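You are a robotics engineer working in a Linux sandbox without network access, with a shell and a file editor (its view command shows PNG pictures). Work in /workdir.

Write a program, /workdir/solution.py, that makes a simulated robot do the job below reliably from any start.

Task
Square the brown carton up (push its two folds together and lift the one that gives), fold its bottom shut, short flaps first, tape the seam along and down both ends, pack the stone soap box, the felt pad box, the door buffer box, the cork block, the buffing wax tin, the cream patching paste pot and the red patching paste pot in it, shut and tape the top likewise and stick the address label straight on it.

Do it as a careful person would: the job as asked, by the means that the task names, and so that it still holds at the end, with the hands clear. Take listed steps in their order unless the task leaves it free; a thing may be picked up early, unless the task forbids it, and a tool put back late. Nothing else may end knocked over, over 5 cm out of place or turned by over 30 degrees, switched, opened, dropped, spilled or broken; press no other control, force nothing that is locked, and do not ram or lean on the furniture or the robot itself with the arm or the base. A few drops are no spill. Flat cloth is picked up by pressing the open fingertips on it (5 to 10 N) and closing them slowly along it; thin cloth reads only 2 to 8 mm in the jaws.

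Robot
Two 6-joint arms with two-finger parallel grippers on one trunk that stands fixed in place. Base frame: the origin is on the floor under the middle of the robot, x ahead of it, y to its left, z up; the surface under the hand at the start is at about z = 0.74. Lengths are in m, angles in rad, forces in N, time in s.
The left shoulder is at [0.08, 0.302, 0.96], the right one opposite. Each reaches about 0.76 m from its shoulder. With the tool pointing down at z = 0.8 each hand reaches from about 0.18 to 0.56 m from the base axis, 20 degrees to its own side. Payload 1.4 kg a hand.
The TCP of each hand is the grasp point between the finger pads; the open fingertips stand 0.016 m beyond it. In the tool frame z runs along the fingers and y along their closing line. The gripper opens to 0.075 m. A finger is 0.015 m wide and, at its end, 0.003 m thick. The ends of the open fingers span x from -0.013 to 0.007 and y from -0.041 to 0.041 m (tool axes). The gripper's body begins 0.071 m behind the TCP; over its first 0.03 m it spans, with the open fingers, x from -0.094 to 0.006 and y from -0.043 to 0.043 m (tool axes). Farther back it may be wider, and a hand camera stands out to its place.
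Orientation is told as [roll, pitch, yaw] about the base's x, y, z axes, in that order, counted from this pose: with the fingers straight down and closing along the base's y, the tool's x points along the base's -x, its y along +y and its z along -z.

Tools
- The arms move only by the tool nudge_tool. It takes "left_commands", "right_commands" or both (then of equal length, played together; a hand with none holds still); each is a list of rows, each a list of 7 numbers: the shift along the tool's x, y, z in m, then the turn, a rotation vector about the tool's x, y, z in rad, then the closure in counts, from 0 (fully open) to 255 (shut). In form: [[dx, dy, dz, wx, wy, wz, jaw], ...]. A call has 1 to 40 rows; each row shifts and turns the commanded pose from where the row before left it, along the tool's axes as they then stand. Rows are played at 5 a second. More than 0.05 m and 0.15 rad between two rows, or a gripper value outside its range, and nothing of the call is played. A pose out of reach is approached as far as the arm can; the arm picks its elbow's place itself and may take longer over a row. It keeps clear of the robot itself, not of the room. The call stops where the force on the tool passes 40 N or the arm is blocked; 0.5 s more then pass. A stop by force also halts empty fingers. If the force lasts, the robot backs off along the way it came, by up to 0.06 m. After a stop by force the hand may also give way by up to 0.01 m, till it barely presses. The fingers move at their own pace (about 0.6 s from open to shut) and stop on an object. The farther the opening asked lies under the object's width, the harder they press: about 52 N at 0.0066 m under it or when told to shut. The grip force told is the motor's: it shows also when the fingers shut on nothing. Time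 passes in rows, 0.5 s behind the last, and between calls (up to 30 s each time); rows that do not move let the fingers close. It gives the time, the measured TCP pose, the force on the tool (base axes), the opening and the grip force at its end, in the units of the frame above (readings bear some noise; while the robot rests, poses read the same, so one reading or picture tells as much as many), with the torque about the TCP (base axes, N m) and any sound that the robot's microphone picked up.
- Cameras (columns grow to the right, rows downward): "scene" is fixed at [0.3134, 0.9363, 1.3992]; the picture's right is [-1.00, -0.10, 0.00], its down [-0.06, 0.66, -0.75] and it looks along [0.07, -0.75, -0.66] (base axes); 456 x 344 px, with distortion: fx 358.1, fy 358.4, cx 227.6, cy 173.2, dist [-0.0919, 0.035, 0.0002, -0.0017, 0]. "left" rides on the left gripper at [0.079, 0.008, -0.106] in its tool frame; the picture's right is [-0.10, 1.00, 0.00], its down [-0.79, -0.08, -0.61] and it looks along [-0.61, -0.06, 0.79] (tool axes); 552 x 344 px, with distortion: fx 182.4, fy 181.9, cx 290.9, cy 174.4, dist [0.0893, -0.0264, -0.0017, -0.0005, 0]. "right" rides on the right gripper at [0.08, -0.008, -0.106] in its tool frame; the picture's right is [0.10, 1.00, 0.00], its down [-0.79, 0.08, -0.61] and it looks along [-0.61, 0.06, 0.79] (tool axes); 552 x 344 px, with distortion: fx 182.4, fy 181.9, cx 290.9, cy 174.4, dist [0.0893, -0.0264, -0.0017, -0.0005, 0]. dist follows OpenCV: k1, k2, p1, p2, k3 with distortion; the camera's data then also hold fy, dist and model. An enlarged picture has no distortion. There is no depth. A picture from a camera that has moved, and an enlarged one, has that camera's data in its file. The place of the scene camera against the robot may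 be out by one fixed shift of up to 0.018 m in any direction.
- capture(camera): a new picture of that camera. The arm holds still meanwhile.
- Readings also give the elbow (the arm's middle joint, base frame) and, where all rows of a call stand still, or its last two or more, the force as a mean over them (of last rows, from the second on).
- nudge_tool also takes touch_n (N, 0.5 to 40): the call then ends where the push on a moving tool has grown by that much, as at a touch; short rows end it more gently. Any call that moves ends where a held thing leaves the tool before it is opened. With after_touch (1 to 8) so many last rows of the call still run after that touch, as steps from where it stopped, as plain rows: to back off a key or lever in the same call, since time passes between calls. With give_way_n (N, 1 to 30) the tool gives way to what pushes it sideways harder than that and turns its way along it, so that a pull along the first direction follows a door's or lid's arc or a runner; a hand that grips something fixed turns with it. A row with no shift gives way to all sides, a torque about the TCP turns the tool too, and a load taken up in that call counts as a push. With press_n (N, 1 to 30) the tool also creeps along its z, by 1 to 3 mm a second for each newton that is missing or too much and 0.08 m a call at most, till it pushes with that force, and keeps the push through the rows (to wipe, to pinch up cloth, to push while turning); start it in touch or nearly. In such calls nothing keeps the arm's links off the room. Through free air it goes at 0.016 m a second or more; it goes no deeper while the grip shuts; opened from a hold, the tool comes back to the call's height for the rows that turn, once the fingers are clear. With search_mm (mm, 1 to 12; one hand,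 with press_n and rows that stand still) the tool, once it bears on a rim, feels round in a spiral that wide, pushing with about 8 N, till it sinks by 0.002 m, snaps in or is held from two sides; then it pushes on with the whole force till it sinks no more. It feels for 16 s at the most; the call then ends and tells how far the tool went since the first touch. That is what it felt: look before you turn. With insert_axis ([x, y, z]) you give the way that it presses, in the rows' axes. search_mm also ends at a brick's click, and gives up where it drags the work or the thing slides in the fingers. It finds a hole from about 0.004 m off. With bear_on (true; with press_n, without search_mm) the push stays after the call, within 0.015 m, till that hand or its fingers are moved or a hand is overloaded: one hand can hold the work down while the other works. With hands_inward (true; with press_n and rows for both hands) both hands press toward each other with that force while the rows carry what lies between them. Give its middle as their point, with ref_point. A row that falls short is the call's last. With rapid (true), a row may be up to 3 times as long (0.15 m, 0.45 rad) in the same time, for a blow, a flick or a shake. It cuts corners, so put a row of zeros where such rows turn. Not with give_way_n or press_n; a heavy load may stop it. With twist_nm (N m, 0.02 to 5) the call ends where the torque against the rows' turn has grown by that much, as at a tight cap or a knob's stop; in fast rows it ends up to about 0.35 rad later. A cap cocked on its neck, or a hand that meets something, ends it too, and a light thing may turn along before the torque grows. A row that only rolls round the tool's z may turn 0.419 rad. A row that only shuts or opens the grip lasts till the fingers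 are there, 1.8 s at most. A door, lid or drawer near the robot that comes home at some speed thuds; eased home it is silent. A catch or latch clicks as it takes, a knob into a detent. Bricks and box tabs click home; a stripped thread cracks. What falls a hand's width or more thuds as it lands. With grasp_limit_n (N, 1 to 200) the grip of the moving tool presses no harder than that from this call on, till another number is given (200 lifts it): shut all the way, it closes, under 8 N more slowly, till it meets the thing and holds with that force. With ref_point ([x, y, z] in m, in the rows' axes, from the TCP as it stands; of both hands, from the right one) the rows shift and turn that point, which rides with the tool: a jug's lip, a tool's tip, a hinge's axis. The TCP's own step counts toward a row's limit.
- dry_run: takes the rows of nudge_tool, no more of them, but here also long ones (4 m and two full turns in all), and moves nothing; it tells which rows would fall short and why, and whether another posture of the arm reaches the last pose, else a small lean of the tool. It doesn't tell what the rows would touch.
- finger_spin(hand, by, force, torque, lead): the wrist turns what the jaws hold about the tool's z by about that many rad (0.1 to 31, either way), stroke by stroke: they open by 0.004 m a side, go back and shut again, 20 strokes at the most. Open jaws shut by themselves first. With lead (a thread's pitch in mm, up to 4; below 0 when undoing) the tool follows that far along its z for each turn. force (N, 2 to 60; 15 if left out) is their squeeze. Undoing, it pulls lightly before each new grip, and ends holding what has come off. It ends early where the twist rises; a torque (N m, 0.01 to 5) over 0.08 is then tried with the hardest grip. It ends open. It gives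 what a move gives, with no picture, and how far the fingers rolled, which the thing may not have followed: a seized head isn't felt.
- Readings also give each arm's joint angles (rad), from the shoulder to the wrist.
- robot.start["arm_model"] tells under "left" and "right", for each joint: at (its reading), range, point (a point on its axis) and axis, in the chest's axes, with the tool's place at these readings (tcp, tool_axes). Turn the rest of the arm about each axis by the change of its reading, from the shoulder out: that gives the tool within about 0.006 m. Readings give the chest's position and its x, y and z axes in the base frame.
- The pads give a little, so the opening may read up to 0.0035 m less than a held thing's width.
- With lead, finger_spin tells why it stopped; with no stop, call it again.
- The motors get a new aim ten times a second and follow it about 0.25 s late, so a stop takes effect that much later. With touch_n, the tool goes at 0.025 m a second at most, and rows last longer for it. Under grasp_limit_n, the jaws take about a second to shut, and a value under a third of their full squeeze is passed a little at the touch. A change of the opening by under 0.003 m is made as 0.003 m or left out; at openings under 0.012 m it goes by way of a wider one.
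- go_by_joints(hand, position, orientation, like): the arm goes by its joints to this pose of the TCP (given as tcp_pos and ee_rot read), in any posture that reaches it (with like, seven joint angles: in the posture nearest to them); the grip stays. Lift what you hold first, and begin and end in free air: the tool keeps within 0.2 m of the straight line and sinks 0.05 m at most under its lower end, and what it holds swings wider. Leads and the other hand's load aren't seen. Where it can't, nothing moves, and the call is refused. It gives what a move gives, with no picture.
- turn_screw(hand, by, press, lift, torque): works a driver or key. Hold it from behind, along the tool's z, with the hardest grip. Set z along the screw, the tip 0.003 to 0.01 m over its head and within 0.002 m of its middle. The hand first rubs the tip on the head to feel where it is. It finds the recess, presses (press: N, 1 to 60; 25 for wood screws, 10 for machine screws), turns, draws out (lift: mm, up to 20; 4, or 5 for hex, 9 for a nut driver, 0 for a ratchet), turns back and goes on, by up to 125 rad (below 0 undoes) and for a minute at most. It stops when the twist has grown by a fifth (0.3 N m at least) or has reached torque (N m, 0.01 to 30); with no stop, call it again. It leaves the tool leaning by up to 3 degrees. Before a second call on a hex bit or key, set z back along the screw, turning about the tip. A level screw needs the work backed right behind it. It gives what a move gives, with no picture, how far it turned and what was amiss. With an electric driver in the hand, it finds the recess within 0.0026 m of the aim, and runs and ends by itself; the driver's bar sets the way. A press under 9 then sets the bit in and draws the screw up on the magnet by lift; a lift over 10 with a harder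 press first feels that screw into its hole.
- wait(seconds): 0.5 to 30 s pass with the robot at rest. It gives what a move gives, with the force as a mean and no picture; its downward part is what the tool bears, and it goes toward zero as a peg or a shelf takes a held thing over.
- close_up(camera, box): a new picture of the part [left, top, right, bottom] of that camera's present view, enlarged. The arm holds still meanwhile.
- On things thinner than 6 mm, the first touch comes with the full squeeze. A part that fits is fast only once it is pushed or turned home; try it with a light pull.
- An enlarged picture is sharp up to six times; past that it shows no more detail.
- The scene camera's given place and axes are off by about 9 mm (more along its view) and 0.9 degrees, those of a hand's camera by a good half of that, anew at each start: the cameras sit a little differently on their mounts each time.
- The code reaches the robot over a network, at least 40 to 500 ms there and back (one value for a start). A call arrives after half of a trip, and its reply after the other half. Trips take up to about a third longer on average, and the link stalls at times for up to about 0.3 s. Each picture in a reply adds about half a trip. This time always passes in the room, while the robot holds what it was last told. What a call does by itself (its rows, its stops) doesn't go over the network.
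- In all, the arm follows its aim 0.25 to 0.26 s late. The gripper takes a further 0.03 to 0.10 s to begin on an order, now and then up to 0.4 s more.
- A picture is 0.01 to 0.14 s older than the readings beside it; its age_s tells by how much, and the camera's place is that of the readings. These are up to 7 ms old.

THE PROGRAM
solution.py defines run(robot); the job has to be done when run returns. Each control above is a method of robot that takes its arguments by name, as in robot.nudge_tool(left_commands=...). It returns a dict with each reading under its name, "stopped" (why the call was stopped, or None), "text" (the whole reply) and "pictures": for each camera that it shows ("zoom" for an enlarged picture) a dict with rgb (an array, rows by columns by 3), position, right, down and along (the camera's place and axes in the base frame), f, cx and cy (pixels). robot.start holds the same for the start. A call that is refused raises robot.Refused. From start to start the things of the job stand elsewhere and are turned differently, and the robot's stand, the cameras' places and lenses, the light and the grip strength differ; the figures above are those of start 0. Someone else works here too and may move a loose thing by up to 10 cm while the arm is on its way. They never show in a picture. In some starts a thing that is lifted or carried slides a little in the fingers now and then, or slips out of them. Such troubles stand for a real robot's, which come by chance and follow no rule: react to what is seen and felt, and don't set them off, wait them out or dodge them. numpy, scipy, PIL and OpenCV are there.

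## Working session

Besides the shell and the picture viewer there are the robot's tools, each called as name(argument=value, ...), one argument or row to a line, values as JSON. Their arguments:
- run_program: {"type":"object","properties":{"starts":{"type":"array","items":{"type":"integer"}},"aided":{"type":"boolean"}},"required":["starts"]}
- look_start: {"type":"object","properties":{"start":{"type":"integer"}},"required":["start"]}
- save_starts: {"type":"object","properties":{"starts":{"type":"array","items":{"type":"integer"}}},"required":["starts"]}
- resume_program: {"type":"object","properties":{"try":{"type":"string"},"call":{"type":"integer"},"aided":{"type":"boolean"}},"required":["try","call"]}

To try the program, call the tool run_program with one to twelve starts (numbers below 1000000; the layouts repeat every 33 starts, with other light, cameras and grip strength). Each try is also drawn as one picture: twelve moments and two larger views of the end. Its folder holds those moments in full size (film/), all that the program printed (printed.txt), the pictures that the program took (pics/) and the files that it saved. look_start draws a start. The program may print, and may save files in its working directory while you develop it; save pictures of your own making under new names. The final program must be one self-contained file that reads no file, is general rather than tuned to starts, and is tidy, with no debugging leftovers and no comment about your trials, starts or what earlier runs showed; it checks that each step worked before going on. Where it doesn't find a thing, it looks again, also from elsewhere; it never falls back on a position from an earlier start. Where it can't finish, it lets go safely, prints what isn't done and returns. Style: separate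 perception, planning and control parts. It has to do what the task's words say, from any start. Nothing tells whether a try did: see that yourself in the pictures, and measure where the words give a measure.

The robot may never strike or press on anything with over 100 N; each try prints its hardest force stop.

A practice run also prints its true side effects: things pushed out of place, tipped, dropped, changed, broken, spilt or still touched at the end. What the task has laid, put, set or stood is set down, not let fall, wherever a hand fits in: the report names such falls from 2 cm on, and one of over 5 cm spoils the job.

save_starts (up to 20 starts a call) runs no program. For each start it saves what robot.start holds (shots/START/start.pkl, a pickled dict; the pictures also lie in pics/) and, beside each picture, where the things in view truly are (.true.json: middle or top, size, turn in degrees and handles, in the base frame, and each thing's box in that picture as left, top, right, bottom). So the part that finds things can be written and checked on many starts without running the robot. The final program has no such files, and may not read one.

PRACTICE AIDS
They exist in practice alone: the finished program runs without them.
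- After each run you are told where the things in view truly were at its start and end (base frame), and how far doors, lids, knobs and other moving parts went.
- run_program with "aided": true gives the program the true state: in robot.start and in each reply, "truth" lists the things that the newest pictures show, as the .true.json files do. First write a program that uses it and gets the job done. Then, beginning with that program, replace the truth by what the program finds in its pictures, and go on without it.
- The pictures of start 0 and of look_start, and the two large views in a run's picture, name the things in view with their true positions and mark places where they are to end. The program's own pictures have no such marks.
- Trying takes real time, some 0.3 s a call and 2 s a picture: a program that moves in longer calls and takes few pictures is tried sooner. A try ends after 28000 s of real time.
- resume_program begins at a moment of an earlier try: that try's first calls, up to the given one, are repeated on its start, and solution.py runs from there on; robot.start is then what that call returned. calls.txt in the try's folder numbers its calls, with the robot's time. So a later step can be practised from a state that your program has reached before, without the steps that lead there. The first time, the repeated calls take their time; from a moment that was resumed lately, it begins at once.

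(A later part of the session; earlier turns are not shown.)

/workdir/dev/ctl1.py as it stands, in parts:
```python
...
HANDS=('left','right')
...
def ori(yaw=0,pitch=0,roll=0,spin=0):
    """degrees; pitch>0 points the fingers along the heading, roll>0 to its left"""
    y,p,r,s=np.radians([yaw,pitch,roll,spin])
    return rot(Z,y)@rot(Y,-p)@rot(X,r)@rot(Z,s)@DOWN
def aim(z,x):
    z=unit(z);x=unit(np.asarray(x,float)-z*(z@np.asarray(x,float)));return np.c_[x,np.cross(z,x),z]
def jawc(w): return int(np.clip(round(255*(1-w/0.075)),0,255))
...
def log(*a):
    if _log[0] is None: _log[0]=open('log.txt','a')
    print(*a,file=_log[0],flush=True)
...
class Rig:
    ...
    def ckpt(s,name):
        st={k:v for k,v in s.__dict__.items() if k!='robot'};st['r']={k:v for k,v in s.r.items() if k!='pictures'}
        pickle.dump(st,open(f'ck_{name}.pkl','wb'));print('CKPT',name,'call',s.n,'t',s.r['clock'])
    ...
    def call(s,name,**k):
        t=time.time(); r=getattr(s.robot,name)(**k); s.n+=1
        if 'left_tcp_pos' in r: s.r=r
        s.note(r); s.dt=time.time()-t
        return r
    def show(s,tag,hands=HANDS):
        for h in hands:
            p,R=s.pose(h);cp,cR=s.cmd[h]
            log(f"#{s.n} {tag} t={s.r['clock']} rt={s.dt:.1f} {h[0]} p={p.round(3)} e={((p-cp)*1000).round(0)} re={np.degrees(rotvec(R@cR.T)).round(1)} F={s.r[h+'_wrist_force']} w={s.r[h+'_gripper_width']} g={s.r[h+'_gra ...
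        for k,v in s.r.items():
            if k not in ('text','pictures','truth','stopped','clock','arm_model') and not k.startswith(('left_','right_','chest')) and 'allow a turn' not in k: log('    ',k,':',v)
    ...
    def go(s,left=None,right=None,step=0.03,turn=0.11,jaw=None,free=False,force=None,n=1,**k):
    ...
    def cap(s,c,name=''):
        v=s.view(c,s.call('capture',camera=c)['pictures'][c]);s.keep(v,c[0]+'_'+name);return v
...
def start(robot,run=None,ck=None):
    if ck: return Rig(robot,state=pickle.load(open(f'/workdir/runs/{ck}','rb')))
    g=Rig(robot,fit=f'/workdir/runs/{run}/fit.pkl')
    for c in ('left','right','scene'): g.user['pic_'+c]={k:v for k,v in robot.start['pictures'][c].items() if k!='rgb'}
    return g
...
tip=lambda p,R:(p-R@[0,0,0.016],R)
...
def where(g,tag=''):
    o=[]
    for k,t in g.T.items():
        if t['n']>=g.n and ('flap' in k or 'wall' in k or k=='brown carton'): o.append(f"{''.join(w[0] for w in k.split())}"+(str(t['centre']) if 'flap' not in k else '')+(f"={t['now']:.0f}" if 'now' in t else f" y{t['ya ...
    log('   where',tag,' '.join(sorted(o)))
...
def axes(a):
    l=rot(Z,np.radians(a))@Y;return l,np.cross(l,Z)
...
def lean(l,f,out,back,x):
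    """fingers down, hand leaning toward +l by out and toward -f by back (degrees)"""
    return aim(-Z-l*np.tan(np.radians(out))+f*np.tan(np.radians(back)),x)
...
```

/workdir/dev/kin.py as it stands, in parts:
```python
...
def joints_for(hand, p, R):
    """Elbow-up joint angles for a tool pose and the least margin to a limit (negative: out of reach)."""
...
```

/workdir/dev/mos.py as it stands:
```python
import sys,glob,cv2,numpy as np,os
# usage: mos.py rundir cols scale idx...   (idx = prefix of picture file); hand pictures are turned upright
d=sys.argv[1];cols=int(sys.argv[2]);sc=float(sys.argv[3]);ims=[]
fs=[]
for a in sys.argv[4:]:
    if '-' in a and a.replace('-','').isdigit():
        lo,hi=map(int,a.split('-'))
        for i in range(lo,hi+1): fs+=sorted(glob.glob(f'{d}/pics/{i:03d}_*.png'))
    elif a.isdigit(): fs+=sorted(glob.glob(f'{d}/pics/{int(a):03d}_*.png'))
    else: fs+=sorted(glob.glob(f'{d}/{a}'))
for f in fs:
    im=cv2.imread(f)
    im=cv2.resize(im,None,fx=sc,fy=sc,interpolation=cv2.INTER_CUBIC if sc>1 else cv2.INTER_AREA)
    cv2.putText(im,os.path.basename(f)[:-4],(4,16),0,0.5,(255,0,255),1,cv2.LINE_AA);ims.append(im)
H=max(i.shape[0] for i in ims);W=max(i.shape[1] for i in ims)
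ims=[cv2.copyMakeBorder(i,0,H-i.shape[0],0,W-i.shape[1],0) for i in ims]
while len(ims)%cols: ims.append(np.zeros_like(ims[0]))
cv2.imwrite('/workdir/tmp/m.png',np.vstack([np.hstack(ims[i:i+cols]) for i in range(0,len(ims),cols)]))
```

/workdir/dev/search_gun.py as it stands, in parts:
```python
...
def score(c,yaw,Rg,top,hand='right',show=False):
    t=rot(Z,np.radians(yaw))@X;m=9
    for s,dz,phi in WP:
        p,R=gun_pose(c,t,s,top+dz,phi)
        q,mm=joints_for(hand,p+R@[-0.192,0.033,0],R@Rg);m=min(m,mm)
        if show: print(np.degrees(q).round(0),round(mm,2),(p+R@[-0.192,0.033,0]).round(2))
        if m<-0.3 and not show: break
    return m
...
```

View /workdir/tmp/m.png

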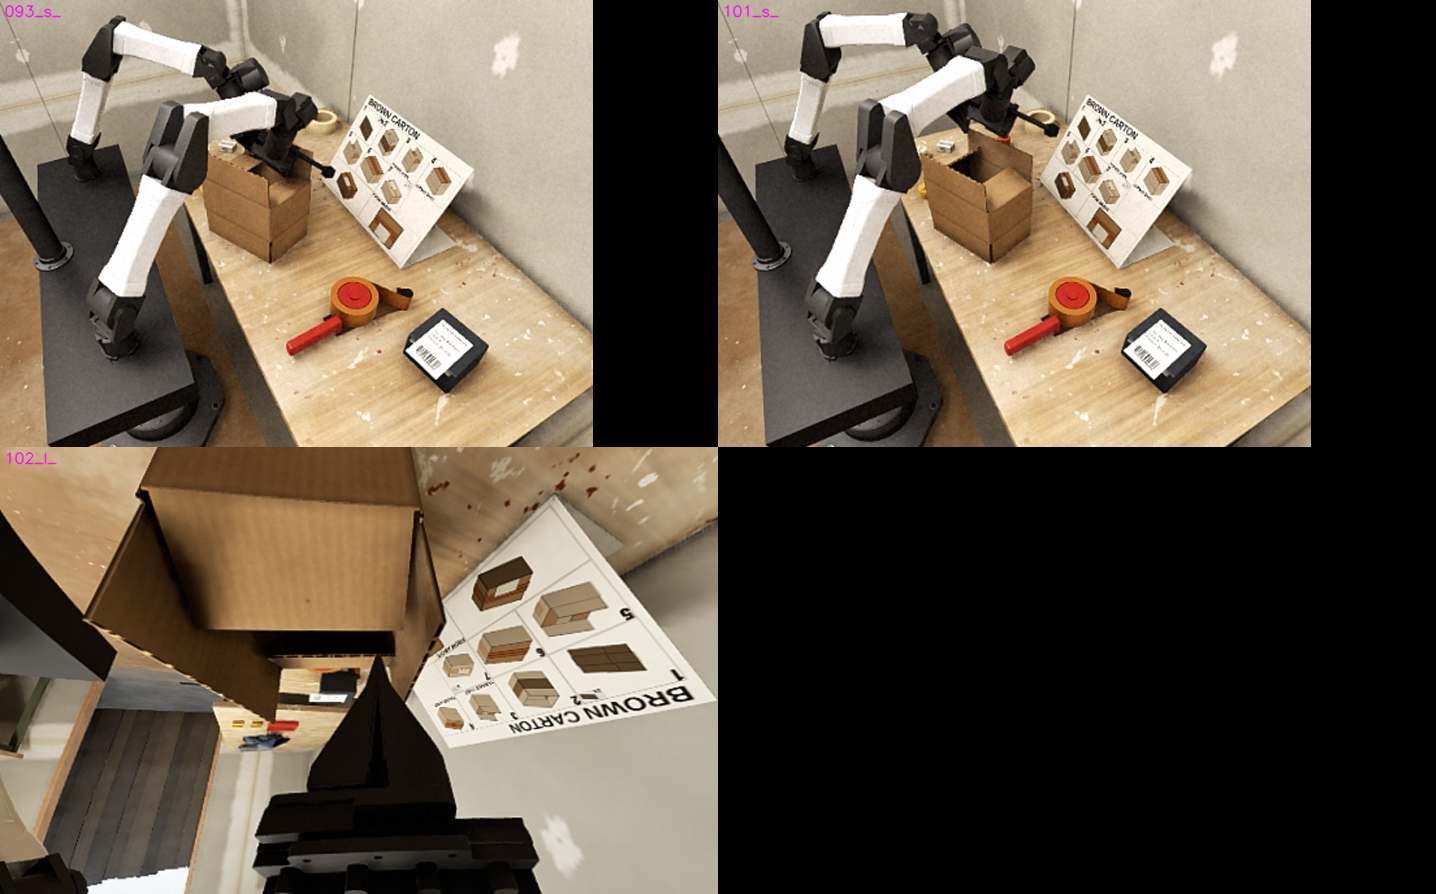

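```bash
cd /workdir/dev; cat >> ctl1.py <<'EOF'
def cstand(g):
    t=g.T['brown carton'];ws=[(v['n'],v['now'] if 'back' not in k else 180-v['now']) for k,v in g.T.items() if k.endswith('wall')]
    sh=90-max(ws)[1];a=(t['yaw']+180)%180-90;fr=np.array(t['centre']);i=np.array(g.T['inside']['top'])
    l,f=axes(a);s=np.sign((i-fr)@f)
    c=fr+s*0.0765*axes(a-sh)[1];c[2]=0.74
    return c,a-sh/2
def short_pose(h,c,a,al,hz,r=0.06,gap=0.0,out=None):
    l,f=axes(a);s=SIDE[h];t=np.radians(al)
    e=Z*np.cos(t)-s*l*np.sin(t);n=Z*np.sin(t)+s*l*np.cos(t)
    p=np.array([c[0],c[1],hz])+s*l*0.112+e*r+n*(0.003+gap)-s*f*0.015
    if h=='left': R=lean(l,f,35,0,l)
    else: R=lean(-l,f,20,np.interp(al,[0,90,135],[35,25,15]),-l-0.4*f)
    return tip(p,R),-n
EOF
cat > t2.py <<'EOF'
from ctl1 import *
for c in ((0.45,0.0),(0.45,-0.05),(0.48,0.05),(0.48,-0.05)):
  for a in (20,30):
    print(c,a,[np.round([joints_for(h,*short_pose(h,c,a,al,0.9125,r=r,gap=g)[0])[1] for al,g,r in ((0,0.03,.1),(0,0,.06),(45,0,.06),(90,0,.06),(135,0,.06))],2) for h in HANDS])
import search_gun as S
for top in (0.92,0.85):
 for b in (0,-10,-20):
  for c in ((0.44,0.05),(0.44,0.0),(0.44,-0.05),(0.47,0),(0.47,-0.05),(0.47,-0.1)):
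    print(top,b,c,[round(float(S.score(c,90+a,ori(180,b),top)),2) for a in (0,10,20,30,40,50)])
EOF
python t2.py
cd /workdir; cat > solution.py <<'EOF'
import sys; sys.path.insert(0,'/workdir/dev')
from ctl1 import *
def run(robot):
    g=start(robot,ck='022_start9/ck_stand.pkl')
    c,a=cstand(g);log(c,a);l,f=axes(a);hz=0.9125
    def both(al,**k): return {h:short_pose(h,c,a,al,hz,**k)[0] for h in HANDS}
    def F(al,m): return {h:short_pose(h,c,a,al,hz)[1]*m for h in HANDS}
    g.go(**both(0,r=0.09,gap=0.03),jaw=255,grasp_limit_n=200);g.show('above')
    g.go(**both(0,gap=0.015));g.show('pre');where(g)
    for al in (0,20,40,60,80,100,120,135,145):
        g.go(**both(al),step=0.01,force=F(al,2));g.show(f'{al}');where(g)
        if al==100: g.cap('scene')
    g.ckpt('deep')
    for k in range(2):
        for al in (120,100,80,60):
            g.go(**both(al),step=0.01,force=F(al,0));where(g,al)
        g.call('wait',seconds=3);where(g)
        if k==1: break
        for al in (100,120,145):
            g.go(**both(al),step=0.01,force=F(al,2));where(g,al)
        g.call('wait',seconds=15);where(g)
    g.cap('scene');g.cap('left')
    g.ckpt('short')
EOF
```

```text
(0.45, 0.0) 20 [array([0.49, 0.68, 0.76, 0.91, 1.08]), array([0.72, 0.89, 0.83, 0.83, 0.66])]
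(0.45, 0.0) 30 [array([0.61, 0.79, 0.85, 1.  , 1.1 ]), array([0.6 , 0.71, 0.74, 0.75, 0.51])]
(0.45, -0.05) 20 [array([0.55, 0.72, 0.77, 0.92, 1.09]), array([0.69, 0.78, 0.82, 0.84, 0.68])]
(0.45, -0.05) 30 [array([0.66, 0.82, 0.86, 0.99, 1.17]), array([0.53, 0.6 , 0.71, 0.75, 0.56])]
(0.48, 0.05) 20 [array([0.39, 0.58, 0.67, 0.84, 0.99]), array([0.54, 0.75, 0.55, 0.49, 0.24])]
(0.48, 0.05) 30 [array([0.54, 0.72, 0.79, 0.95, 1.12]), array([0.27, 0.53, 0.4 , 0.35, 0.05])]
(0.48, -0.05) 20 [array([0.51, 0.68, 0.72, 0.85, 1.03]), array([0.65, 0.76, 0.78, 0.78, 0.59])]
(0.48, -0.05) 30 [array([0.63, 0.79, 0.81, 0.94, 1.12]), array([0.43, 0.58, 0.66, 0.68, 0.4 ])]
0.92 0 (0.44, 0.05) [-0.6, -0.15, 0.34, 0.67, 0.7, 0.58]
0.92 0 (0.44, 0.0) [-0.13, 0.33, 0.56, 0.69, 0.59, 0.49]
0.92 0 (0.44, -0.05) [0.33, 0.46, 0.59, 0.6, 0.5, 0.43]
0.92 0 (0.47, 0) [-0.24, 0.23, 0.61, 0.73, 0.6, 0.5]
0.92 0 (0.47, -0.05) [0.21, 0.52, 0.65, 0.62, 0.51, 0.44]
0.92 0 (0.47, -0.1) [0.43, 0.55, 0.63, 0.53, 0.45, 0.4]
0.92 -10 (0.44, 0.05) [-0.77, -0.31, 0.02, 0.54, 0.67, 0.82]
0.92 -10 (0.44, 0.0) [-0.32, -0.02, 0.43, 0.55, 0.69, 0.78]
0.92 -10 (0.44, -0.05) [-0.06, 0.34, 0.45, 0.57, 0.71, 0.68]
0.92 -10 (0.47, 0) [-0.4, -0.1, 0.43, 0.61, 0.75, 0.78]
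0.92 -10 (0.47, -0.05) [-0.15, 0.36, 0.51, 0.64, 0.78, 0.68]
0.92 -10 (0.47, -0.1) [0.31, 0.43, 0.54, 0.67, 0.73, 0.53]
0.92 -20 (0.44, 0.05) [-1.4, -0.85, -0.34, 0.14, 0.56, 0.55]
0.92 -20 (0.44, 0.0) [-0.94, -0.4, 0.04, 0.45, 0.57, 0.62]
0.92 -20 (0.44, -0.05) [-0.48, -0.08, 0.37, 0.47, 0.58, 0.63]
0.92 -20 (0.47, 0) [-0.98, -0.46, -0.0, 0.5, 0.63, 0.38]
0.92 -20 (0.47, -0.05) [-0.54, -0.12, 0.42, 0.53, 0.65, 0.4]
0.92 -20 (0.47, -0.1) [-0.25, 0.35, 0.44, 0.55, 0.68, 0.35]
0.85 0 (0.44, 0.05) [-0.56, -0.11, 0.39, 0.5, 0.49, 0.34]
0.85 0 (0.44, 0.0) [-0.09, 0.37, 0.45, 0.48, 0.36, 0.21]
0.85 0 (0.44, -0.05) [0.25, 0.36, 0.44, 0.37, 0.23, 0.09]
0.85 0 (0.47, 0) [-0.2, 0.28, 0.47, 0.52, 0.37, 0.23]
0.85 0 (0.47, -0.05) [0.26, 0.44, 0.46, 0.39, 0.25, 0.11]
0.85 0 (0.47, -0.1) [0.33, 0.44, 0.42, 0.27, 0.13, -0.01]
0.85 -10 (0.44, 0.05) [-0.52, -0.41, 0.11, 0.54, 0.67, 0.63]
0.85 -10 (0.44, 0.0) [-0.43, 0.08, 0.43, 0.55, 0.68, 0.51]
0.85 -10 (0.44, -0.05) [0.05, 0.34, 0.45, 0.57, 0.56, 0.41]
0.85 -10 (0.47, 0) [-0.51, -0.0, 0.48, 0.61, 0.68, 0.51]
0.85 -10 (0.47, -0.05) [-0.05, 0.39, 0.51, 0.64, 0.56, 0.41]
0.85 -10 (0.47, -0.1) [0.32, 0.43, 0.54, 0.6, 0.45, 0.31]
0.85 -20 (0.44, 0.05) [-1.12, -0.55, -0.31, 0.29, 0.56, 0.69]
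0.85 -20 (0.44, 0.0) [-0.64, -0.42, 0.19, 0.45, 0.57, 0.7]
0.85 -20 (0.44, -0.05) [-0.57, 0.08, 0.37, 0.47, 0.58, 0.69]
0.85 -20 (0.47, 0) [-0.69, -0.46, 0.15, 0.5, 0.63, 0.77]
0.85 -20 (0.47, -0.05) [-0.6, 0.03, 0.42, 0.53, 0.65, 0.74]
0.85 -20 (0.47, -0.1) [-0.09, 0.35, 0.44, 0.55, 0.68, 0.57]
```

resume_program(
  try="runs/022_start9",
  call=84,
  aided=true,
)

```text
start 9: the program ran to its end; ended at 207 s after 28 calls; force stops 0; side effects: carton left bottom is still touched; carton back bottom is still touched; carton right bottom is still touched; picture: runs/024_start9/film.png
truly, at the start (base frame, m): brown carton middle [0.498, -0.03, 0.742], turned -98.0 degrees; stone soap box middle [0.429, 0.272, 0.754], turned -140.0 degrees; brown carton inside top [0.454, -0.024, 0.818], turned -98.0 degrees; felt pad box middle [0.559, 0.254, 0.756], turned 136.0 degrees; door buffer box middle [0.51, 0.42, 0.752], turned 135.0 degrees; cork block middle [0.682, 0.232, 0.753], turned 36.0 degrees; buffing wax tin middle [0.374, 0.162, 0.755], turned 38.0 degrees; patching paste pot middle [0.417, 0.404, 0.76], turned 57.0 degrees; patching paste pot middle [0.702, 0.341, 0.76], turned -101.0 degrees; address label middle [0.611, -0.557, 0.815], turned -79.0 degrees; brown carton front bottom flap middle [0.41, -0.018, 0.742], turned to 0.0 degrees (shut 90.0, open 0.0); brown carton back bottom flap middle [0.389, -0.166, 0.751], turned to 0.0 degrees (shut 90.0, open 0.0); brown carton left bottom flap middle [0.419, 0.016, 0.748], turned to 0.0 degrees (shut 90.0, open 0.0); brown carton back wall middle [0.477, -0.179, 0.751], turned to 178.0 degrees (shut 90.0, open 0.0); brown carton left wall middle [0.503, 0.005, 0.748], turned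 to 2.0 degrees (shut 90.0, open 0.0); brown carton right wall middle [0.472, -0.214, 0.744], turned to 2.0 degrees (shut 90.0, open 0.0)
truly, at the end (base frame, m): brown carton middle [0.338, 0.027, 0.87], turned -31.0 degrees; brown carton inside top [0.374, 0.082, 0.929], turned -31.0 degrees; cork block middle [0.682, 0.232, 0.753], turned 36.0 degrees; patching paste pot middle [0.417, 0.404, 0.76], turned 57.0 degrees; patching paste pot middle [0.702, 0.341, 0.76], turned -101.0 degrees; address label middle [0.611, -0.557, 0.815], turned -79.0 degrees; brown carton right bottom flap middle [0.503, -0.047, 0.951], turned to 8.6 degrees (shut 90.0, open 0.0); brown carton front bottom flap middle [0.33, 0.006, 0.956], turned to -6.9 degrees (shut 90.0, open 0.0); brown carton left bottom flap middle [0.314, 0.058, 0.961], turned to 8.8 degrees (shut 90.0, open 0.0); brown carton back bottom flap middle [0.492, 0.015, 0.964], turned to -24.8 degrees (shut 90.0, open 0.0); brown carton right wall middle [0.508, -0.036, 0.867], turned to 26.4 degrees (shut 90.0, open 0.0); brown carton left wall middle [0.319, 0.08, 0.879], turned to 26.4 degrees (shut 90.0, open 0.0); brown carton back wall middle [0.489, 0.018, 0.877], turned to 153.6 degrees (shut 90.0, open 0.0); brown carton left top flap middle [0.324, 0.097, 0.796], turned to -0.3 degrees (shut 90.0, open 0.0); brown carton right top flap middle [0.512, -0.019, 0.784], turned to -0.6 degrees (shut 90.0, open 0.0); brown carton front top flap middle [0.342, 0.044, 0.783], turned to -0.3 degrees (shut 90.0, open 0.0)
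truly, parts that move: brown carton front bottom flap turns from 90 (shut) to 0 (open) degrees: 0 at the start, -14 to 0.2 on the way, -6.9 at the end; brown carton back bottom flap turns from 90 (shut) to 0 (open) degrees: 0 at the start, -24.8 to 0 on the way, -24.8 at the end; brown carton left bottom flap turns from 90 (shut) to 0 (open) degrees: 0 at the start, 0 to 14.9 on the way, 8.8 at the end; brown carton back wall turns from 90 (shut) to 0 (open) degrees: 178 at the start, 95.1 to 178 on the way, 153.6 at the end; brown carton left wall turns from 90 (shut) to 0 (open) degrees: 2 at the start, 2 to 26.4 on the way, 26.4 at the end; brown carton right wall turns from 90 (shut) to 0 (open) degrees: 2 at the start, 2 to 84.9 on the way, 26.4 at the end; brown carton right bottom flap turns from 90 (shut) to 0 (open) degrees: 0 at the start, 0 to 20.2 on the way, 8.6 at the end; brown carton back top flap turns from 90 (shut) to 0 (open) degrees: 0.5 at the start, -1.1 to 1.4 on the way, 0.2 at the end
CKPT deep call 96 t 167.6
CKPT short call 112 t 206.7
```

```bash
cd /workdir; cat runs/024_start9/log.txt | cut -c1-200; python dev/mos.py runs/024_start9 2 1.3 'v/*.png'
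```

```text
[ 0.4496 -0.0062  0.74  ] 30.450000000000003
#85 above t=153.9 rt=4.4 l p=[0.36  0.12  1.015] e=[ 1.  1. -1.] re=[-0.  -0.4  0.2] F=[4.9, -0.4, 1.9] w=0.0 g=40.1
#85 above t=153.9 rt=4.4 r p=[ 0.531 -0.131  1.015] e=[1. 1. 0.] re=[ 0.1 -0.1 -0.5] F=[-6.7, -0.3, -2.5] w=0.0 g=39.4
#86 pre t=155.2 rt=1.6 l p=[0.365 0.106 0.983] e=[-2.  0. -3.] re=[0.7 0.4 0.1] F=[1.3, 1.3, 2.8] w=0.0 g=40.0
#86 pre t=155.2 rt=1.6 r p=[ 0.522 -0.118  0.978] e=[-1.  1. -7.] re=[-0.3  1.  -0.1] F=[8.1, 1.7, 2.7] w=0.0 g=39.3
   where  bbf=-0 bc[0.378, -0.045, 0.866] y-54.0 t90 btf=0 bw[0.509, 0.035, 0.866]=95 fbf=0 ftf=1 lbf=1 rbf=0 rtf=0 rw[0.509, -0.096, 0.866]=85
#87 0 t=156.4 rt=2.0 l p=[0.377 0.092 0.986] e=[ 3. -2.  0.] re=[-0.3 -0.6 -0.1] F=[-5.3, 4.7, -2.9] w=0.0 g=40.2
#87 0 t=156.4 rt=2.0 r p=[ 0.514 -0.101  0.979] e=[-2.  5. -6.] re=[0.3 1.2 0.4] F=[8.7, 0.4, 2.3] w=0.0 g=39.6
   where  bbf=-0 bc[0.377, -0.044, 0.866] y-54.0 t90 btf=0 bw[0.51, 0.034, 0.866]=96 fbf=0 ftf=1 lbf=7 rbf=6 rtf=0 rw[0.51, -0.095, 0.866]=84
#88 20 t=157.8 rt=2.7 l p=[0.385 0.081 0.979] e=[ 1.  6. -4.] re=[1.  0.  0.8] F=[-6.9, 6.5, -3.4] w=0.0 g=40.1
#88 20 t=157.8 rt=2.7 r p=[ 0.51  -0.095  0.98 ] e=[ 4. -7. -3.] re=[-1.  -0.2 -1.1] F=[-4.9, -6.4, -3.6] w=0.0 g=39.6
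   where  bbf=-0 bc[0.376, -0.044, 0.867] y-54.0 t90 btf=0 bw[0.515, 0.022, 0.867]=101 fbf=0 ftf=1 lbf=13 rbf=14 rtf=0 rw[0.512, -0.101, 0.868]=79
#89 40 t=159.2 rt=2.6 l p=[0.388 0.069 0.965] e=[-6. 10. -9.] re=[2.3 1.8 1. ] F=[-6.8, 6.2, -2.4] w=0.0 g=40.3
#89 40 t=159.2 rt=2.6 r p=[ 0.503 -0.079  0.978] e=[ 6. -7.  4.] re=[-0.5 -1.4 -1.3] F=[-6.0, -6.3, -0.5] w=0.0 g=39.7
   where  bbf=-8 bc[0.344, -0.057, 0.866] y-34.0 t90 btf=0 bw[0.484, 0.004, 0.866]=123 fbf=-3 ftf=1 lbf=9 rbf=18 rtf=0 rw[0.506, -0.09, 0.866]=57
#90 60 t=160.7 rt=3.4 l p=[0.397 0.056 0.961] e=[-4.  9.  3.] re=[1.4 0.7 0.8] F=[-5.5, 7.2, 2.9] w=0.0 g=39.5
#90 60 t=160.7 rt=3.4 r p=[ 0.503 -0.067  0.975] e=[13. -7. 17.] re=[ 0.  -3.6 -1.6] F=[-1.6, -5.9, 4.7] w=0.0 g=39.4
   where  bbf=-12 bc[0.339, -0.04, 0.866] y-31.0 t90 btf=0 bw[0.486, 0.001, 0.866]=134 fbf=-4 ftf=-0 lbf=9 rbf=18 rtf=0 rw[0.507, -0.079, 0.866]=46
#91 80 t=162.2 rt=3.2 l p=[0.405 0.046 0.956] e=[-0.  6. 17.] re=[-0.1 -0.8  1.3] F=[-2.4, 3.8, 12.1] w=0.0 g=39.8
#91 80 t=162.2 rt=3.2 r p=[ 0.5   -0.059  0.948] e=[13. -7.  9.] re=[-0.6 -2.8 -1.6] F=[-1.0, -3.6, 3.4] w=0.0 g=38.9
   where  bbf=-13 bc[0.341, -0.008, 0.866] y-31.0 t90 btf=-0 bw[0.493, -0.005, 0.866]=150 fbf=-8 ftf=-1 lbf=10 rbf=15 rtf=0 rw[0.512, -0.064, 0.866]=30
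#92 100 t=163.6 rt=2.8 l p=[0.411 0.042 0.948] e=[ 5.  2. 30.] re=[-1.5 -2.6  1.4] F=[-4.9, 5.1, 17.3] w=0.0 g=40.4
#92 100 t=163.6 rt=2.8 r p=[ 0.494 -0.058  0.926] e=[ 7. -7.  7.] re=[-0.4 -1.7 -1.5] F=[-6.2, -4.7, 2.5] w=0.0 g=39.4
   where  bbf=-16 bc[0.345, 0.004, 0.866] y-31.0 t90 btf=-1 bw[0.496, -0.009, 0.866]=156 fbf=-9 ftf=-2 lbf=11 rbf=18 rtf=0 rw[0.515, -0.06, 0.866]=24
#94 120 t=165.2 rt=2.6 l p=[0.417 0.036 0.94 ] e=[15. -8. 42.] re=[-4.7 -4.8  1.1] F=[-4.6, 3.5, 18.0] w=0.0 g=39.9
#94 120 t=165.2 rt=2.6 r p=[ 0.5   -0.058  0.917] e=[ 9. -2. 17.] re=[ 1.4 -2.7 -0.5] F=[-8.4, -4.1, 4.1] w=0.0 g=39.6
   where  bbf=-19 bc[0.351, 0.01, 0.866] y-31.0 t90 btf=-1 bw[0.5, -0.012, 0.866]=159 fbf=-12 ftf=-2 lbf=13 rbf=20 rtf=0 rw[0.52, -0.059, 0.866]=21
#95 135 t=166.4 rt=2.0 l p=[0.418 0.038 0.939] e=[ 20. -15.  53.] re=[-6.4 -6.7  1.1] F=[-1.9, 1.8, 18.3] w=0.0 g=40.0
#95 135 t=166.4 rt=2.0 r p=[ 0.509 -0.065  0.905] e=[12. -2. 18.] re=[ 1.8 -3.3 -0.8] F=[-8.5, -4.8, 3.3] w=0.0 g=39.8
   where  bbf=-19 bc[0.354, 0.021, 0.866] y-31.0 t90 btf=1 bw[0.502, -0.01, 0.866]=162 fbf=-12 ftf=-2 lbf=13 rbf=18 rtf=0 rw[0.522, -0.052, 0.866]=18
#96 145 t=167.6 rt=2.0 l p=[0.419 0.039 0.938] e=[ 25. -20.  59.] re=[-7.5 -8.1  1.2] F=[-2.3, 0.7, 18.4] w=0.0 g=39.1
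#96 145 t=167.6 rt=2.0 r p=[ 0.51  -0.066  0.902] e=[10.  4. 23.] re=[ 2.6 -3.  -0.5] F=[-5.0, -1.5, 7.8] w=0.0 g=39.2
   where  bbf=-21 bc[0.354, 0.021, 0.866] y-31.0 t90 btf=1 bw[0.502, -0.01, 0.866]=162 fbf=-12 ftf=-2 lbf=13 rbf=19 rtf=0 rw[0.522, -0.052, 0.866]=18
   where 120 bbf=-19 bc[0.353, 0.02, 0.866] y-31.0 t90 btf=-0 bw[0.501, -0.011, 0.866]=163 fbf=-14 ftf=-1 lbf=15 rbf=19 rtf=0 rw[0.522, -0.053, 0.866]=17
   where 100 bbf=-20 bc[0.352, 0.019, 0.866] y-30.0 t90 btf=-0 bw[0.5, -0.009, 0.867]=162 fbf=-14 ftf=-1 lbf=15 rbf=14 rtf=0 rw[0.521, -0.052, 0.867]=18
   where 80 bbf=-22 bc[0.346, 0.017, 0.866] y-28.0 t86 btf=-0 bw[0.497, 0.004, 0.871]=158 fbf=-11 ftf=-1 lbf=12 rbf=10 rtf=0 rw[0.519, -0.044, 0.868]=22
   where 60 bbf=-23 bc[0.339, 0.014, 0.87] y-29.0 t82 btf=-0 bw[0.491, 0.013, 0.877]=152 fbf=-8 ftf=-1 lbf=10 rbf=9 rtf=0 rw[0.511, -0.042, 0.871]=28
   where  bbf=-24 bc[0.339, 0.014, 0.87] y-29.0 t82 btf=-0 bw[0.49, 0.014, 0.877]=152 fbf=-8 ftf=-1 lbf=10 rbf=9 rtf=-0 rw[0.511, -0.041, 0.871]=28
   where 100 bbf=-19 bc[0.346, 0.031, 0.866] y-32.0 t90 btf=-1 bw[0.491, -0.011, 0.866]=166 fbf=-12 ftf=1 lbf=13 rbf=11 rtf=-0 rw[0.512, -0.05, 0.866]=14
   where 120 bbf=-19 bc[0.348, 0.034, 0.866] y-32.0 t90 btf=-1 bw[0.491, -0.012, 0.866]=168 fbf=-13 ftf=-1 lbf=13 rbf=16 rtf=-0 rw[0.513, -0.049, 0.866]=12
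   where 145 bbf=-21 bc[0.351, 0.04, 0.866] y-32.0 t90 btf=1 bw[0.493, -0.009, 0.866]=169 fbf=-13 ftf=-1 lbf=14 rbf=16 rtf=-1 rw[0.515, -0.044, 0.866]=11
   where  bbf=-21 bc[0.351, 0.04, 0.866] y-32.0 t90 btf=1 bw[0.494, -0.009, 0.866]=169 fbf=-13 ftf=-1 lbf=14 rbf=16 rtf=-1 rw[0.516, -0.044, 0.866]=11
   where 120 bbf=-21 bc[0.351, 0.039, 0.866] y-32.0 t90 btf=0 bw[0.493, -0.011, 0.866]=169 fbf=-14 ftf=-0 lbf=14 rbf=15 rtf=-1 rw[0.515, -0.046, 0.866]=11
   where 100 bbf=-21 bc[0.35, 0.036, 0.867] y-31.0 t89 btf=0 bw[0.493, -0.012, 0.867]=168 fbf=-14 ftf=-0 lbf=14 rbf=12 rtf=-1 rw[0.515, -0.047, 0.866]=12
   where 80 bbf=-24 bc[0.346, 0.031, 0.867] y-30.0 t83 btf=0 bw[0.495, 0.004, 0.871]=161 fbf=-10 ftf=-0 lbf=11 rbf=9 rtf=-1 rw[0.515, -0.039, 0.868]=19
   where 60 bbf=-25 bc[0.338, 0.027, 0.87] y-31.0 t79 btf=0 bw[0.489, 0.017, 0.876]=154 fbf=-7 ftf=-0 lbf=9 rbf=9 rtf=-1 rw[0.508, -0.036, 0.867]=26
   where  bbf=-25 bc[0.337, 0.027, 0.87] y-31.0 t79 btf=0 bw[0.489, 0.018, 0.877]=154 fbf=-7 ftf=-0 lbf=9 rbf=9 rtf=-1 rw[0.508, -0.036, 0.867]=26
```

```bash
cd /workdir/dev; cat >> ctl1.py <<'EOF'
def short_pose(h,c,a,al,hz,r=0.06,gap=0.0,bias=0.005):
    l,f=axes(a);s=SIDE[h];t=np.radians(al)
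    e=Z*np.cos(t)-s*l*np.sin(t);n=Z*np.sin(t)+s*l*np.cos(t)
    p=np.array([c[0],c[1],hz])+s*l*0.112+e*r+n*(0.003+gap)+s*f*bias
    R=lean(s*l,f,np.interp(al,[0,90,135],[42,38,32]),15 if h=='left' else np.interp(al,[0,90,135],[42,30,22]),-f)
    return tip(p,R),-n
EOF
cat > t2.py <<'EOF'
from ctl1 import *
for c in ((0.45,0.0),(0.45,-0.05),(0.48,0.05),(0.48,-0.05)):
  for a in (20,30):
    print(c,a,[np.round([joints_for(h,*short_pose(h,c,a,al,0.9125,r=r,gap=g)[0])[1] for al,g,r in ((0,0.03,.1),(0,0,.06),(45,0,.06),(90,0,.06),(135,0,.06))],2) for h in HANDS])
EOF
python t2.py
cd /workdir; sed -i 's/    for k in range(2):/    for k in range(2):/' solution.py
```

```text
(0.45, 0.0) 20 [array([0.83, 1.03, 1.08, 1.15, 1.09]), array([0.74, 0.82, 0.89, 0.92, 0.85])]
(0.45, 0.0) 30 [array([0.93, 0.95, 0.98, 0.96, 0.99]), array([0.33, 0.67, 0.69, 0.71, 0.56])]
(0.45, -0.05) 20 [array([0.9 , 1.08, 1.07, 1.05, 1.08]), array([0.61, 0.75, 0.83, 0.87, 0.8 ])]
(0.45, -0.05) 30 [array([0.97, 0.93, 0.88, 0.86, 0.89]), array([0.25, 0.58, 0.61, 0.65, 0.58])]
(0.48, 0.05) 20 [array([0.72, 0.93, 1.  , 1.13, 1.17]), array([0.59, 0.86, 0.75, 0.69, 0.52])]
(0.48, 0.05) 30 [array([0.86, 1.04, 1.11, 1.09, 1.04]), array([0.08, 0.38, 0.36, 0.33, 0.16])]
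(0.48, -0.05) 20 [array([0.88, 1.05, 1.06, 1.08, 1.11]), array([0.51, 0.75, 0.8 , 0.82, 0.7 ])]
(0.48, -0.05) 30 [array([0.98, 0.96, 0.91, 0.9 , 0.92]), array([-0.02,  0.36,  0.44,  0.48,  0.35])]
```

resume_program(
  try="runs/022_start9",
  call=84,
  aided=true,
)

```text
start 9: the program ran to its end; ended at 207 s after 28 calls; force stops 0; side effects: none; picture: runs/025_start9/film.png
truly, at the start (base frame, m): brown carton middle [0.498, -0.03, 0.742], turned -98.0 degrees; stone soap box middle [0.429, 0.272, 0.754], turned -140.0 degrees; brown carton inside top [0.454, -0.024, 0.818], turned -98.0 degrees; felt pad box middle [0.559, 0.254, 0.756], turned 136.0 degrees; door buffer box middle [0.51, 0.42, 0.752], turned 135.0 degrees; cork block middle [0.682, 0.232, 0.753], turned 36.0 degrees; buffing wax tin middle [0.374, 0.162, 0.755], turned 38.0 degrees; patching paste pot middle [0.417, 0.404, 0.76], turned 57.0 degrees; patching paste pot middle [0.702, 0.341, 0.76], turned -101.0 degrees; address label middle [0.611, -0.557, 0.815], turned -79.0 degrees; brown carton front bottom flap middle [0.41, -0.018, 0.742], turned to 0.0 degrees (shut 90.0, open 0.0); brown carton back bottom flap middle [0.389, -0.166, 0.751], turned to 0.0 degrees (shut 90.0, open 0.0); brown carton left bottom flap middle [0.419, 0.016, 0.748], turned to 0.0 degrees (shut 90.0, open 0.0); brown carton back wall middle [0.477, -0.179, 0.751], turned to 178.0 degrees (shut 90.0, open 0.0); brown carton left wall middle [0.503, 0.005, 0.748], turned to 2.0 degrees (shut 90.0, open 0.0); brown carton right wall middle [0.472, -0.214, 0.744], turned to 2.0 degrees (shut 90.0, open 0.0)
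truly, at the end (base frame, m): brown carton middle [0.487, -0.059, 0.866], turned -14.0 degrees; stone soap box middle [0.429, 0.272, 0.754], turned -140.0 degrees; felt pad box middle [0.559, 0.254, 0.756], turned 136.0 degrees; door buffer box middle [0.51, 0.42, 0.752], turned 135.0 degrees; cork block middle [0.682, 0.232, 0.753], turned 36.0 degrees; buffing wax tin middle [0.375, 0.202, 0.755], turned 35.0 degrees; patching paste pot middle [0.417, 0.404, 0.76], turned 57.0 degrees; patching paste pot middle [0.702, 0.341, 0.76], turned -101.0 degrees; address label middle [0.611, -0.557, 0.815], turned -79.0 degrees; brown carton left bottom flap middle [0.422, 0.032, 0.951], turned to 1.3 degrees (shut 90.0, open 0.0); brown carton front bottom flap middle [0.487, -0.058, 0.955], turned to 1.4 degrees (shut 90.0, open 0.0); brown carton left wall middle [0.421, 0.032, 0.866], turned to 69.3 degrees (shut 90.0, open 0.0); brown carton back bottom flap middle [0.572, 0.069, 0.955], turned to -0.7 degrees (shut 90.0, open 0.0); brown carton front top flap middle [0.487, -0.059, 0.778], turned to 0.0 degrees (shut 90.0, open 0.0); brown carton left top flap middle [0.421, 0.032, 0.782], turned to 0.0 degrees (shut 90.0, open 0.0); brown carton right bottom flap middle [0.637, -0.022, 0.951], turned to 1.0 degrees (shut 90.0, open 0.0)
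truly, parts that move: brown carton front bottom flap turns from 90 (shut) to 0 (open) degrees: 0 at the start, -1.3 to 2.7 on the way, 1.4 at the end; brown carton back bottom flap turns from 90 (shut) to 0 (open) degrees: 0 at the start, -0.7 to 0 on the way, -0.7 at the end; brown carton left bottom flap turns from 90 (shut) to 0 (open) degrees: 0 at the start, 0 to 6 on the way, 1.3 at the end; brown carton back wall turns from 90 (shut) to 0 (open) degrees: 178 at the start, 95.1 to 178 on the way, 110.7 at the end; brown carton left wall turns from 90 (shut) to 0 (open) degrees: 2 at the start, 2 to 69.3 on the way, 69.3 at the end; brown carton right wall turns from 90 (shut) to 0 (open) degrees: 2 at the start, 2 to 84.9 on the way, 69.3 at the end; brown carton right bottom flap turns from 90 (shut) to 0 (open) degrees: 0 at the start, 0 to 4.8 on the way, 1 at the end; brown carton back top flap turns from 90 (shut) to 0 (open) degrees: 0.5 at the start, 0.5 to 1.6 on the way, 1.4 at the end
CKPT deep call 96 t 167.8
CKPT short call 112 t 206.8
```

```bash
cd /workdir; cat runs/025_start9/log.txt | sed 's/[bfrl]tf=[-0-9]* *//g' | cut -c1-170; python dev/mos.py runs/025_start9 2 1.3 'v/*.png'
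```

```text
[ 0.4496 -0.0062  0.74  ] 30.450000000000003
#85 above t=154.3 rt=4.7 l p=[0.37  0.128 1.013] e=[-2. -0. -1.] re=[ 0.4 -0.  -0.4] F=[3.8, -1.2, 1.9] w=0.0 g=40.1
#85 above t=154.3 rt=4.7 r p=[ 0.514 -0.146  1.012] e=[-2. -0. -1.] re=[-0.4 -0.4 -0.3] F=[-11.9, 2.0, -3.7] w=0.0 g=39.4
#86 pre t=155.6 rt=1.5 l p=[0.377 0.116 0.98 ] e=[-3. -0. -4.] re=[0.4 0.7 0.3] F=[0.6, 1.9, 2.8] w=0.0 g=40.0
#86 pre t=155.6 rt=1.5 r p=[ 0.506 -0.131  0.976] e=[-2.  2. -7.] re=[-0.1  1.   0.3] F=[9.3, -0.7, 2.2] w=0.0 g=39.3
   where  bbf=0 bc[0.378, -0.044, 0.866] y-54.0 t90 bw[0.51, 0.035, 0.866]=95 fbf=0 lbf=1 rbf=0 rw[0.509, -0.096, 0.866]=85
#87 0 t=156.8 rt=1.3 l p=[0.388 0.101 0.985] e=[ 1. -2.  1.] re=[-0.4 -0.5 -0.3] F=[-4.8, 3.3, -2.0] w=0.0 g=40.2
#87 0 t=156.8 rt=1.3 r p=[ 0.495 -0.112  0.977] e=[-5.  8. -5.] re=[0.6 1.8 0.9] F=[9.7, -0.9, 2.0] w=0.0 g=39.6
   where  bbf=0 bc[0.378, -0.042, 0.866] y-55.0 t90 bw[0.512, 0.033, 0.866]=97 fbf=0 lbf=3 rbf=2 rw[0.51, -0.096, 0.866]=83
#88 20 t=158.2 rt=2.0 l p=[0.399 0.086 0.979] e=[ 1.  1. -2.] re=[ 0.3 -0.2  0.1] F=[-6.0, 3.8, -3.0] w=0.0 g=40.1
#88 20 t=158.2 rt=2.0 r p=[ 0.487 -0.098  0.973] e=[-3.  4. -7.] re=[-0.   1.4  0.4] F=[9.7, -0.9, 0.8] w=0.0 g=39.6
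   where  bbf=-0 bc[0.385, -0.024, 0.866] y-46.0 t90 bw[0.534, 0.014, 0.866]=120 fbf=-1 lbf=6 rbf=5 rw[0.536, -0.086, 0.866]=60
#89 40 t=159.6 rt=2.6 l p=[0.406 0.069 0.967] e=[-2. -0. -5.] re=[0.3 0.7 0. ] F=[-5.8, 2.9, -2.1] w=0.0 g=40.3
#89 40 t=159.6 rt=2.6 r p=[ 0.476 -0.084  0.962] e=[-5.  2. -9.] re=[-0.2  2.   0.3] F=[4.4, -0.3, 2.1] w=0.0 g=39.7
   where  bbf=-1 bc[0.438, -0.066, 0.867] y-20.0 t90 bw[0.553, 0.035, 0.867]=119 fbf=-1 lbf=1 rbf=1 rw[0.6, -0.055, 0.867]=61
#90 60 t=161.0 rt=3.2 l p=[0.413 0.059 0.949] e=[-2.  3. -8.] re=[ 0.9  1.3 -0. ] F=[-4.6, 3.9, -1.5] w=0.0 g=39.6
#90 60 t=161.0 rt=3.2 r p=[ 0.469 -0.073  0.949] e=[-5. -0. -7.] re=[-0.6  1.4  0.2] F=[1.0, -1.8, 3.3] w=0.0 g=39.4
   where  bbf=-1 bc[0.449, -0.067, 0.873] y-20.0 t93 bw[0.555, 0.043, 0.866]=115 fbf=-1 lbf=1 rbf=1 rw[0.607, -0.05, 0.87]=65
#91 80 t=162.4 rt=2.2 l p=[0.413 0.055 0.927] e=[ -6.   6. -11.] re=[1.9 2.1 0.3] F=[1.0, 0.4, 2.3] w=0.0 g=40.0
#91 80 t=162.4 rt=2.2 r p=[ 0.468 -0.069  0.931] e=[-3. -2. -6.] re=[-0.8  0.8  0.1] F=[-1.2, -1.3, 3.2] w=0.0 g=38.8
   where  bbf=-1 bc[0.456, -0.062, 0.866] y-22.0 t90 bw[0.562, 0.048, 0.866]=113 fbf=1 lbf=2 rbf=1 rw[0.613, -0.049, 0.866]=67
#92 100 t=163.8 rt=2.1 l p=[0.413 0.056 0.904] e=[ -6.   8. -14.] re=[2.2 2.6 0.6] F=[-0.1, 1.1, 3.4] w=0.0 g=40.6
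#92 100 t=163.8 rt=2.1 r p=[ 0.473 -0.07   0.917] e=[ 2. -5.  0.] re=[-0.5 -0.6 -0.3] F=[-7.7, -2.2, 2.3] w=0.0 g=39.4
   where  bbf=-1 bc[0.464, -0.06, 0.866] y-19.0 t90 bw[0.567, 0.053, 0.866]=114 fbf=3 lbf=1 rbf=1 rw[0.621, -0.04, 0.866]=66
#94 120 t=165.4 rt=1.8 l p=[0.409 0.062 0.885] e=[ -8.  10. -14.] re=[2.5 2.8 0.6] F=[-1.7, 1.8, 2.1] w=0.0 g=40.2
#94 120 t=165.4 rt=1.8 r p=[ 0.476 -0.077  0.889] e=[ 2. -8. -8.] re=[-1.5 -0.  -0.6] F=[-8.8, -2.0, -1.1] w=0.0 g=39.6
   where  bbf=-1 bc[0.468, -0.056, 0.866] y-18.0 t90 bw[0.568, 0.061, 0.866]=113 fbf=2 lbf=1 rbf=1 rw[0.624, -0.031, 0.866]=67
#95 135 t=166.6 rt=1.4 l p=[0.402 0.07  0.872] e=[-11.  11. -14.] re=[2.7 2.8 0.4] F=[-1.8, 1.2, 2.6] w=0.0 g=40.4
#95 135 t=166.6 rt=1.4 r p=[ 0.483 -0.084  0.878] e=[ 4. -8. -7.] re=[-1.8 -0.6 -0.6] F=[-8.5, -2.0, -0.8] w=0.0 g=39.8
   where  bbf=-1 bc[0.47, -0.055, 0.866] y-17.0 t90 bw[0.568, 0.063, 0.866]=113 fbf=2 lbf=1 rbf=1 rw[0.626, -0.029, 0.866]=67
#96 145 t=167.8 rt=1.4 l p=[0.397 0.076 0.863] e=[-12.  10. -16.] re=[2.8 3.2 0.3] F=[4.1, -3.4, -0.7] w=0.0 g=39.5
#96 145 t=167.8 rt=1.4 r p=[ 0.488 -0.091  0.873] e=[ 5. -8. -5.] re=[-1.8 -1.1 -0.8] F=[-7.6, -1.2, 0.1] w=0.0 g=39.2
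   where  bbf=-1 bc[0.47, -0.055, 0.866] y-17.0 t90 bw[0.568, 0.063, 0.866]=113 fbf=2 lbf=1 rbf=1 rw[0.626, -0.029, 0.866]=67
   where 120 bbf=-1 bc[0.475, -0.054, 0.866] y-16.0 t90 bw[0.569, 0.067, 0.866]=113 fbf=2 lbf=1 rbf=1 rw[0.629, -0.024, 0.866]=67
   where 100 bbf=-1 bc[0.484, -0.059, 0.867] y-14.0 t90 bw[0.572, 0.067, 0.866]=111 fbf=2 lbf=1 rbf=1 rw[0.636, -0.024, 0.867]=69
   where 80 bbf=-1 bc[0.485, -0.06, 0.866] y-14.0 t90 bw[0.572, 0.067, 0.866]=111 fbf=1 lbf=1 rbf=1 rw[0.637, -0.024, 0.866]=69
   where 60 bbf=-1 bc[0.485, -0.06, 0.866] y-14.0 t90 bw[0.572, 0.067, 0.866]=111 fbf=1 lbf=1 rbf=1 rw[0.637, -0.024, 0.866]=69
   where  bbf=-1 bc[0.485, -0.06, 0.866] y-14.0 t90 bw[0.572, 0.067, 0.866]=111 fbf=1 lbf=1 rbf=1 rw[0.637, -0.024, 0.866]=69
   where 100 bbf=-1 bc[0.485, -0.06, 0.866] y-14.0 t90 bw[0.572, 0.067, 0.866]=111 fbf=1 lbf=1 rbf=1 rw[0.637, -0.024, 0.866]=69
   where 120 bbf=-1 bc[0.485, -0.06, 0.866] y-14.0 t90 bw[0.572, 0.067, 0.866]=111 fbf=1 lbf=1 rbf=1 rw[0.637, -0.024, 0.866]=69
   where 145 bbf=-1 bc[0.485, -0.06, 0.866] y-14.0 t90 bw[0.572, 0.067, 0.866]=111 fbf=1 lbf=1 rbf=1 rw[0.637, -0.024, 0.866]=69
   where  bbf=-1 bc[0.485, -0.06, 0.866] y-14.0 t90 bw[0.572, 0.067, 0.866]=111 fbf=1 lbf=1 rbf=1 rw[0.637, -0.024, 0.866]=69
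   where 120 bbf=-1 bc[0.486, -0.058, 0.866] y-14.0 t90 bw[0.572, 0.069, 0.866]=111 fbf=1 lbf=1 rbf=1 rw[0.637, -0.022, 0.866]=69
   where 100 bbf=-1 bc[0.486, -0.058, 0.866] y-14.0 t90 bw[0.572, 0.069, 0.866]=111 fbf=1 lbf=1 rbf=1 rw[0.637, -0.022, 0.866]=69
   where 80 bbf=-1 bc[0.487, -0.059, 0.866] y-14.0 t90 bw[0.572, 0.069, 0.866]=111 fbf=1 lbf=1 rbf=1 rw[0.638, -0.022, 0.866]=69
   where 60 bbf=-1 bc[0.487, -0.059, 0.866] y-14.0 t90 bw[0.572, 0.069, 0.866]=111 fbf=1 lbf=1 rbf=1 rw[0.638, -0.022, 0.866]=69
   where  bbf=-1 bc[0.487, -0.059, 0.866] y-14.0 t90 bw[0.572, 0.069, 0.866]=111 fbf=1 lbf=1 rbf=1 rw[0.638, -0.022, 0.866]=69
```

```bash
cd /workdir/dev; cat >> ctl1.py <<'EOF'
def short_pose(h,c,a,al,hz,r=0.057,gap=0.0,bias=0.004,w=0.026):
    l,f=axes(a);s=SIDE[h];t=np.radians(al)
    e=Z*np.cos(t)-s*l*np.sin(t);n=Z*np.sin(t)+s*l*np.cos(t)
    p=np.array([c[0],c[1],hz])+s*l*0.112+e*r+n*(0.002+gap)+s*f*bias
    out=np.radians(np.interp(al,[0,30,70,135],[12,15,32,32]));back=np.radians(20 if h=='left' else np.interp(al,[0,90,135],[33,28,20]))
    y=s*l*np.cos(out)-Z*np.sin(out);z0=-Z*np.cos(out)-s*l*np.sin(out)
    z=z0*np.cos(back)+f*np.sin(back);R=aim(z,-f)
    return (p-y*w/2-z*0.016,R),-n
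EOF
cat > t2.py <<'EOF'
from ctl1 import *
for c in ((0.45,0.0),(0.45,-0.05),(0.48,0.05),(0.48,-0.05)):
  for a in (20,30):
    print(c,a,[np.round([joints_for(h,*short_pose(h,c,a,al,0.9125,r=r,gap=g)[0])[1] for al,g,r in ((0,0.01,.1),(0,0,.06),(45,0,.06),(90,0,.06),(135,0,.06))],2) for h in HANDS])
EOF
python t2.py
cd /workdir; cat > solution.py <<'EOF'
import sys; sys.path.insert(0,'/workdir/dev')
from ctl1 import *
def run(robot):
    g=start(robot,ck='022_start9/ck_stand.pkl')
    c,a=cstand(g);log(c,a);l,f=axes(a);hz=0.9125
    def both(al,**k): return {h:short_pose(h,c,a,al,hz,**k)[0] for h in HANDS}
    def F(al,m): return {h:short_pose(h,c,a,al,hz)[1]*m for h in HANDS}
    g.go(**both(0,r=0.13,gap=0.018,w=0.04),jaw=jawc(0.04),grasp_limit_n=200);g.show('above');where(g)
    g.go(**both(0,r=0.09,gap=0.018,w=0.04));where(g)
    g.go(**both(0,gap=0.018,w=0.04));g.show('pre');where(g)
    for al in (0,20,40,60,80,100,120,135,145):
        w=0.026 if al<90 else 0.0
        g.go(**both(al,w=w),step=0.01,force=F(al,2),jaw=jawc(w));g.show(f'{al}');where(g)
        if al==100: g.cap('scene')
    g.ckpt('deep')
    for k in range(2):
        for al in (120,100,80,60):
            g.go(**both(al,w=0),step=0.01,force=F(al,0));where(g,al)
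        g.call('wait',seconds=3);where(g)
        if k==1: break
        for al in (100,120,145):
            g.go(**both(al,w=0),step=0.01,force=F(al,2));where(g,al)
        g.call('wait',seconds=15);where(g)
    g.cap('scene');g.cap('left')
    g.ckpt('short')
EOF
```

```text
(0.45, 0.0) 20 [array([0.39, 0.55, 0.77, 1.09, 1.03]), array([0.62, 0.79, 0.84, 1.02, 0.88])]
(0.45, 0.0) 30 [array([0.36, 0.51, 0.75, 0.91, 0.92]), array([0.45, 0.7 , 0.73, 0.85, 0.61])]
(0.45, -0.05) 20 [array([0.34, 0.49, 0.72, 1.  , 1.02]), array([0.61, 0.78, 0.83, 0.98, 0.84])]
(0.45, -0.05) 30 [array([0.3 , 0.45, 0.7 , 0.82, 0.83]), array([0.5 , 0.69, 0.7 , 0.8 , 0.63])]
(0.48, 0.05) 20 [array([0.4 , 0.55, 0.76, 1.13, 1.08]), array([0.32, 0.54, 0.57, 0.75, 0.54])]
(0.48, 0.05) 30 [array([0.39, 0.54, 0.77, 1.03, 0.99]), array([0.09, 0.32, 0.34, 0.47, 0.21])]
(0.48, -0.05) 20 [array([0.29, 0.45, 0.68, 1.03, 1.05]), array([0.55, 0.74, 0.77, 0.91, 0.75])]
(0.48, -0.05) 30 [array([0.26, 0.42, 0.67, 0.85, 0.87]), array([0.29, 0.55, 0.59, 0.69, 0.41])]
```

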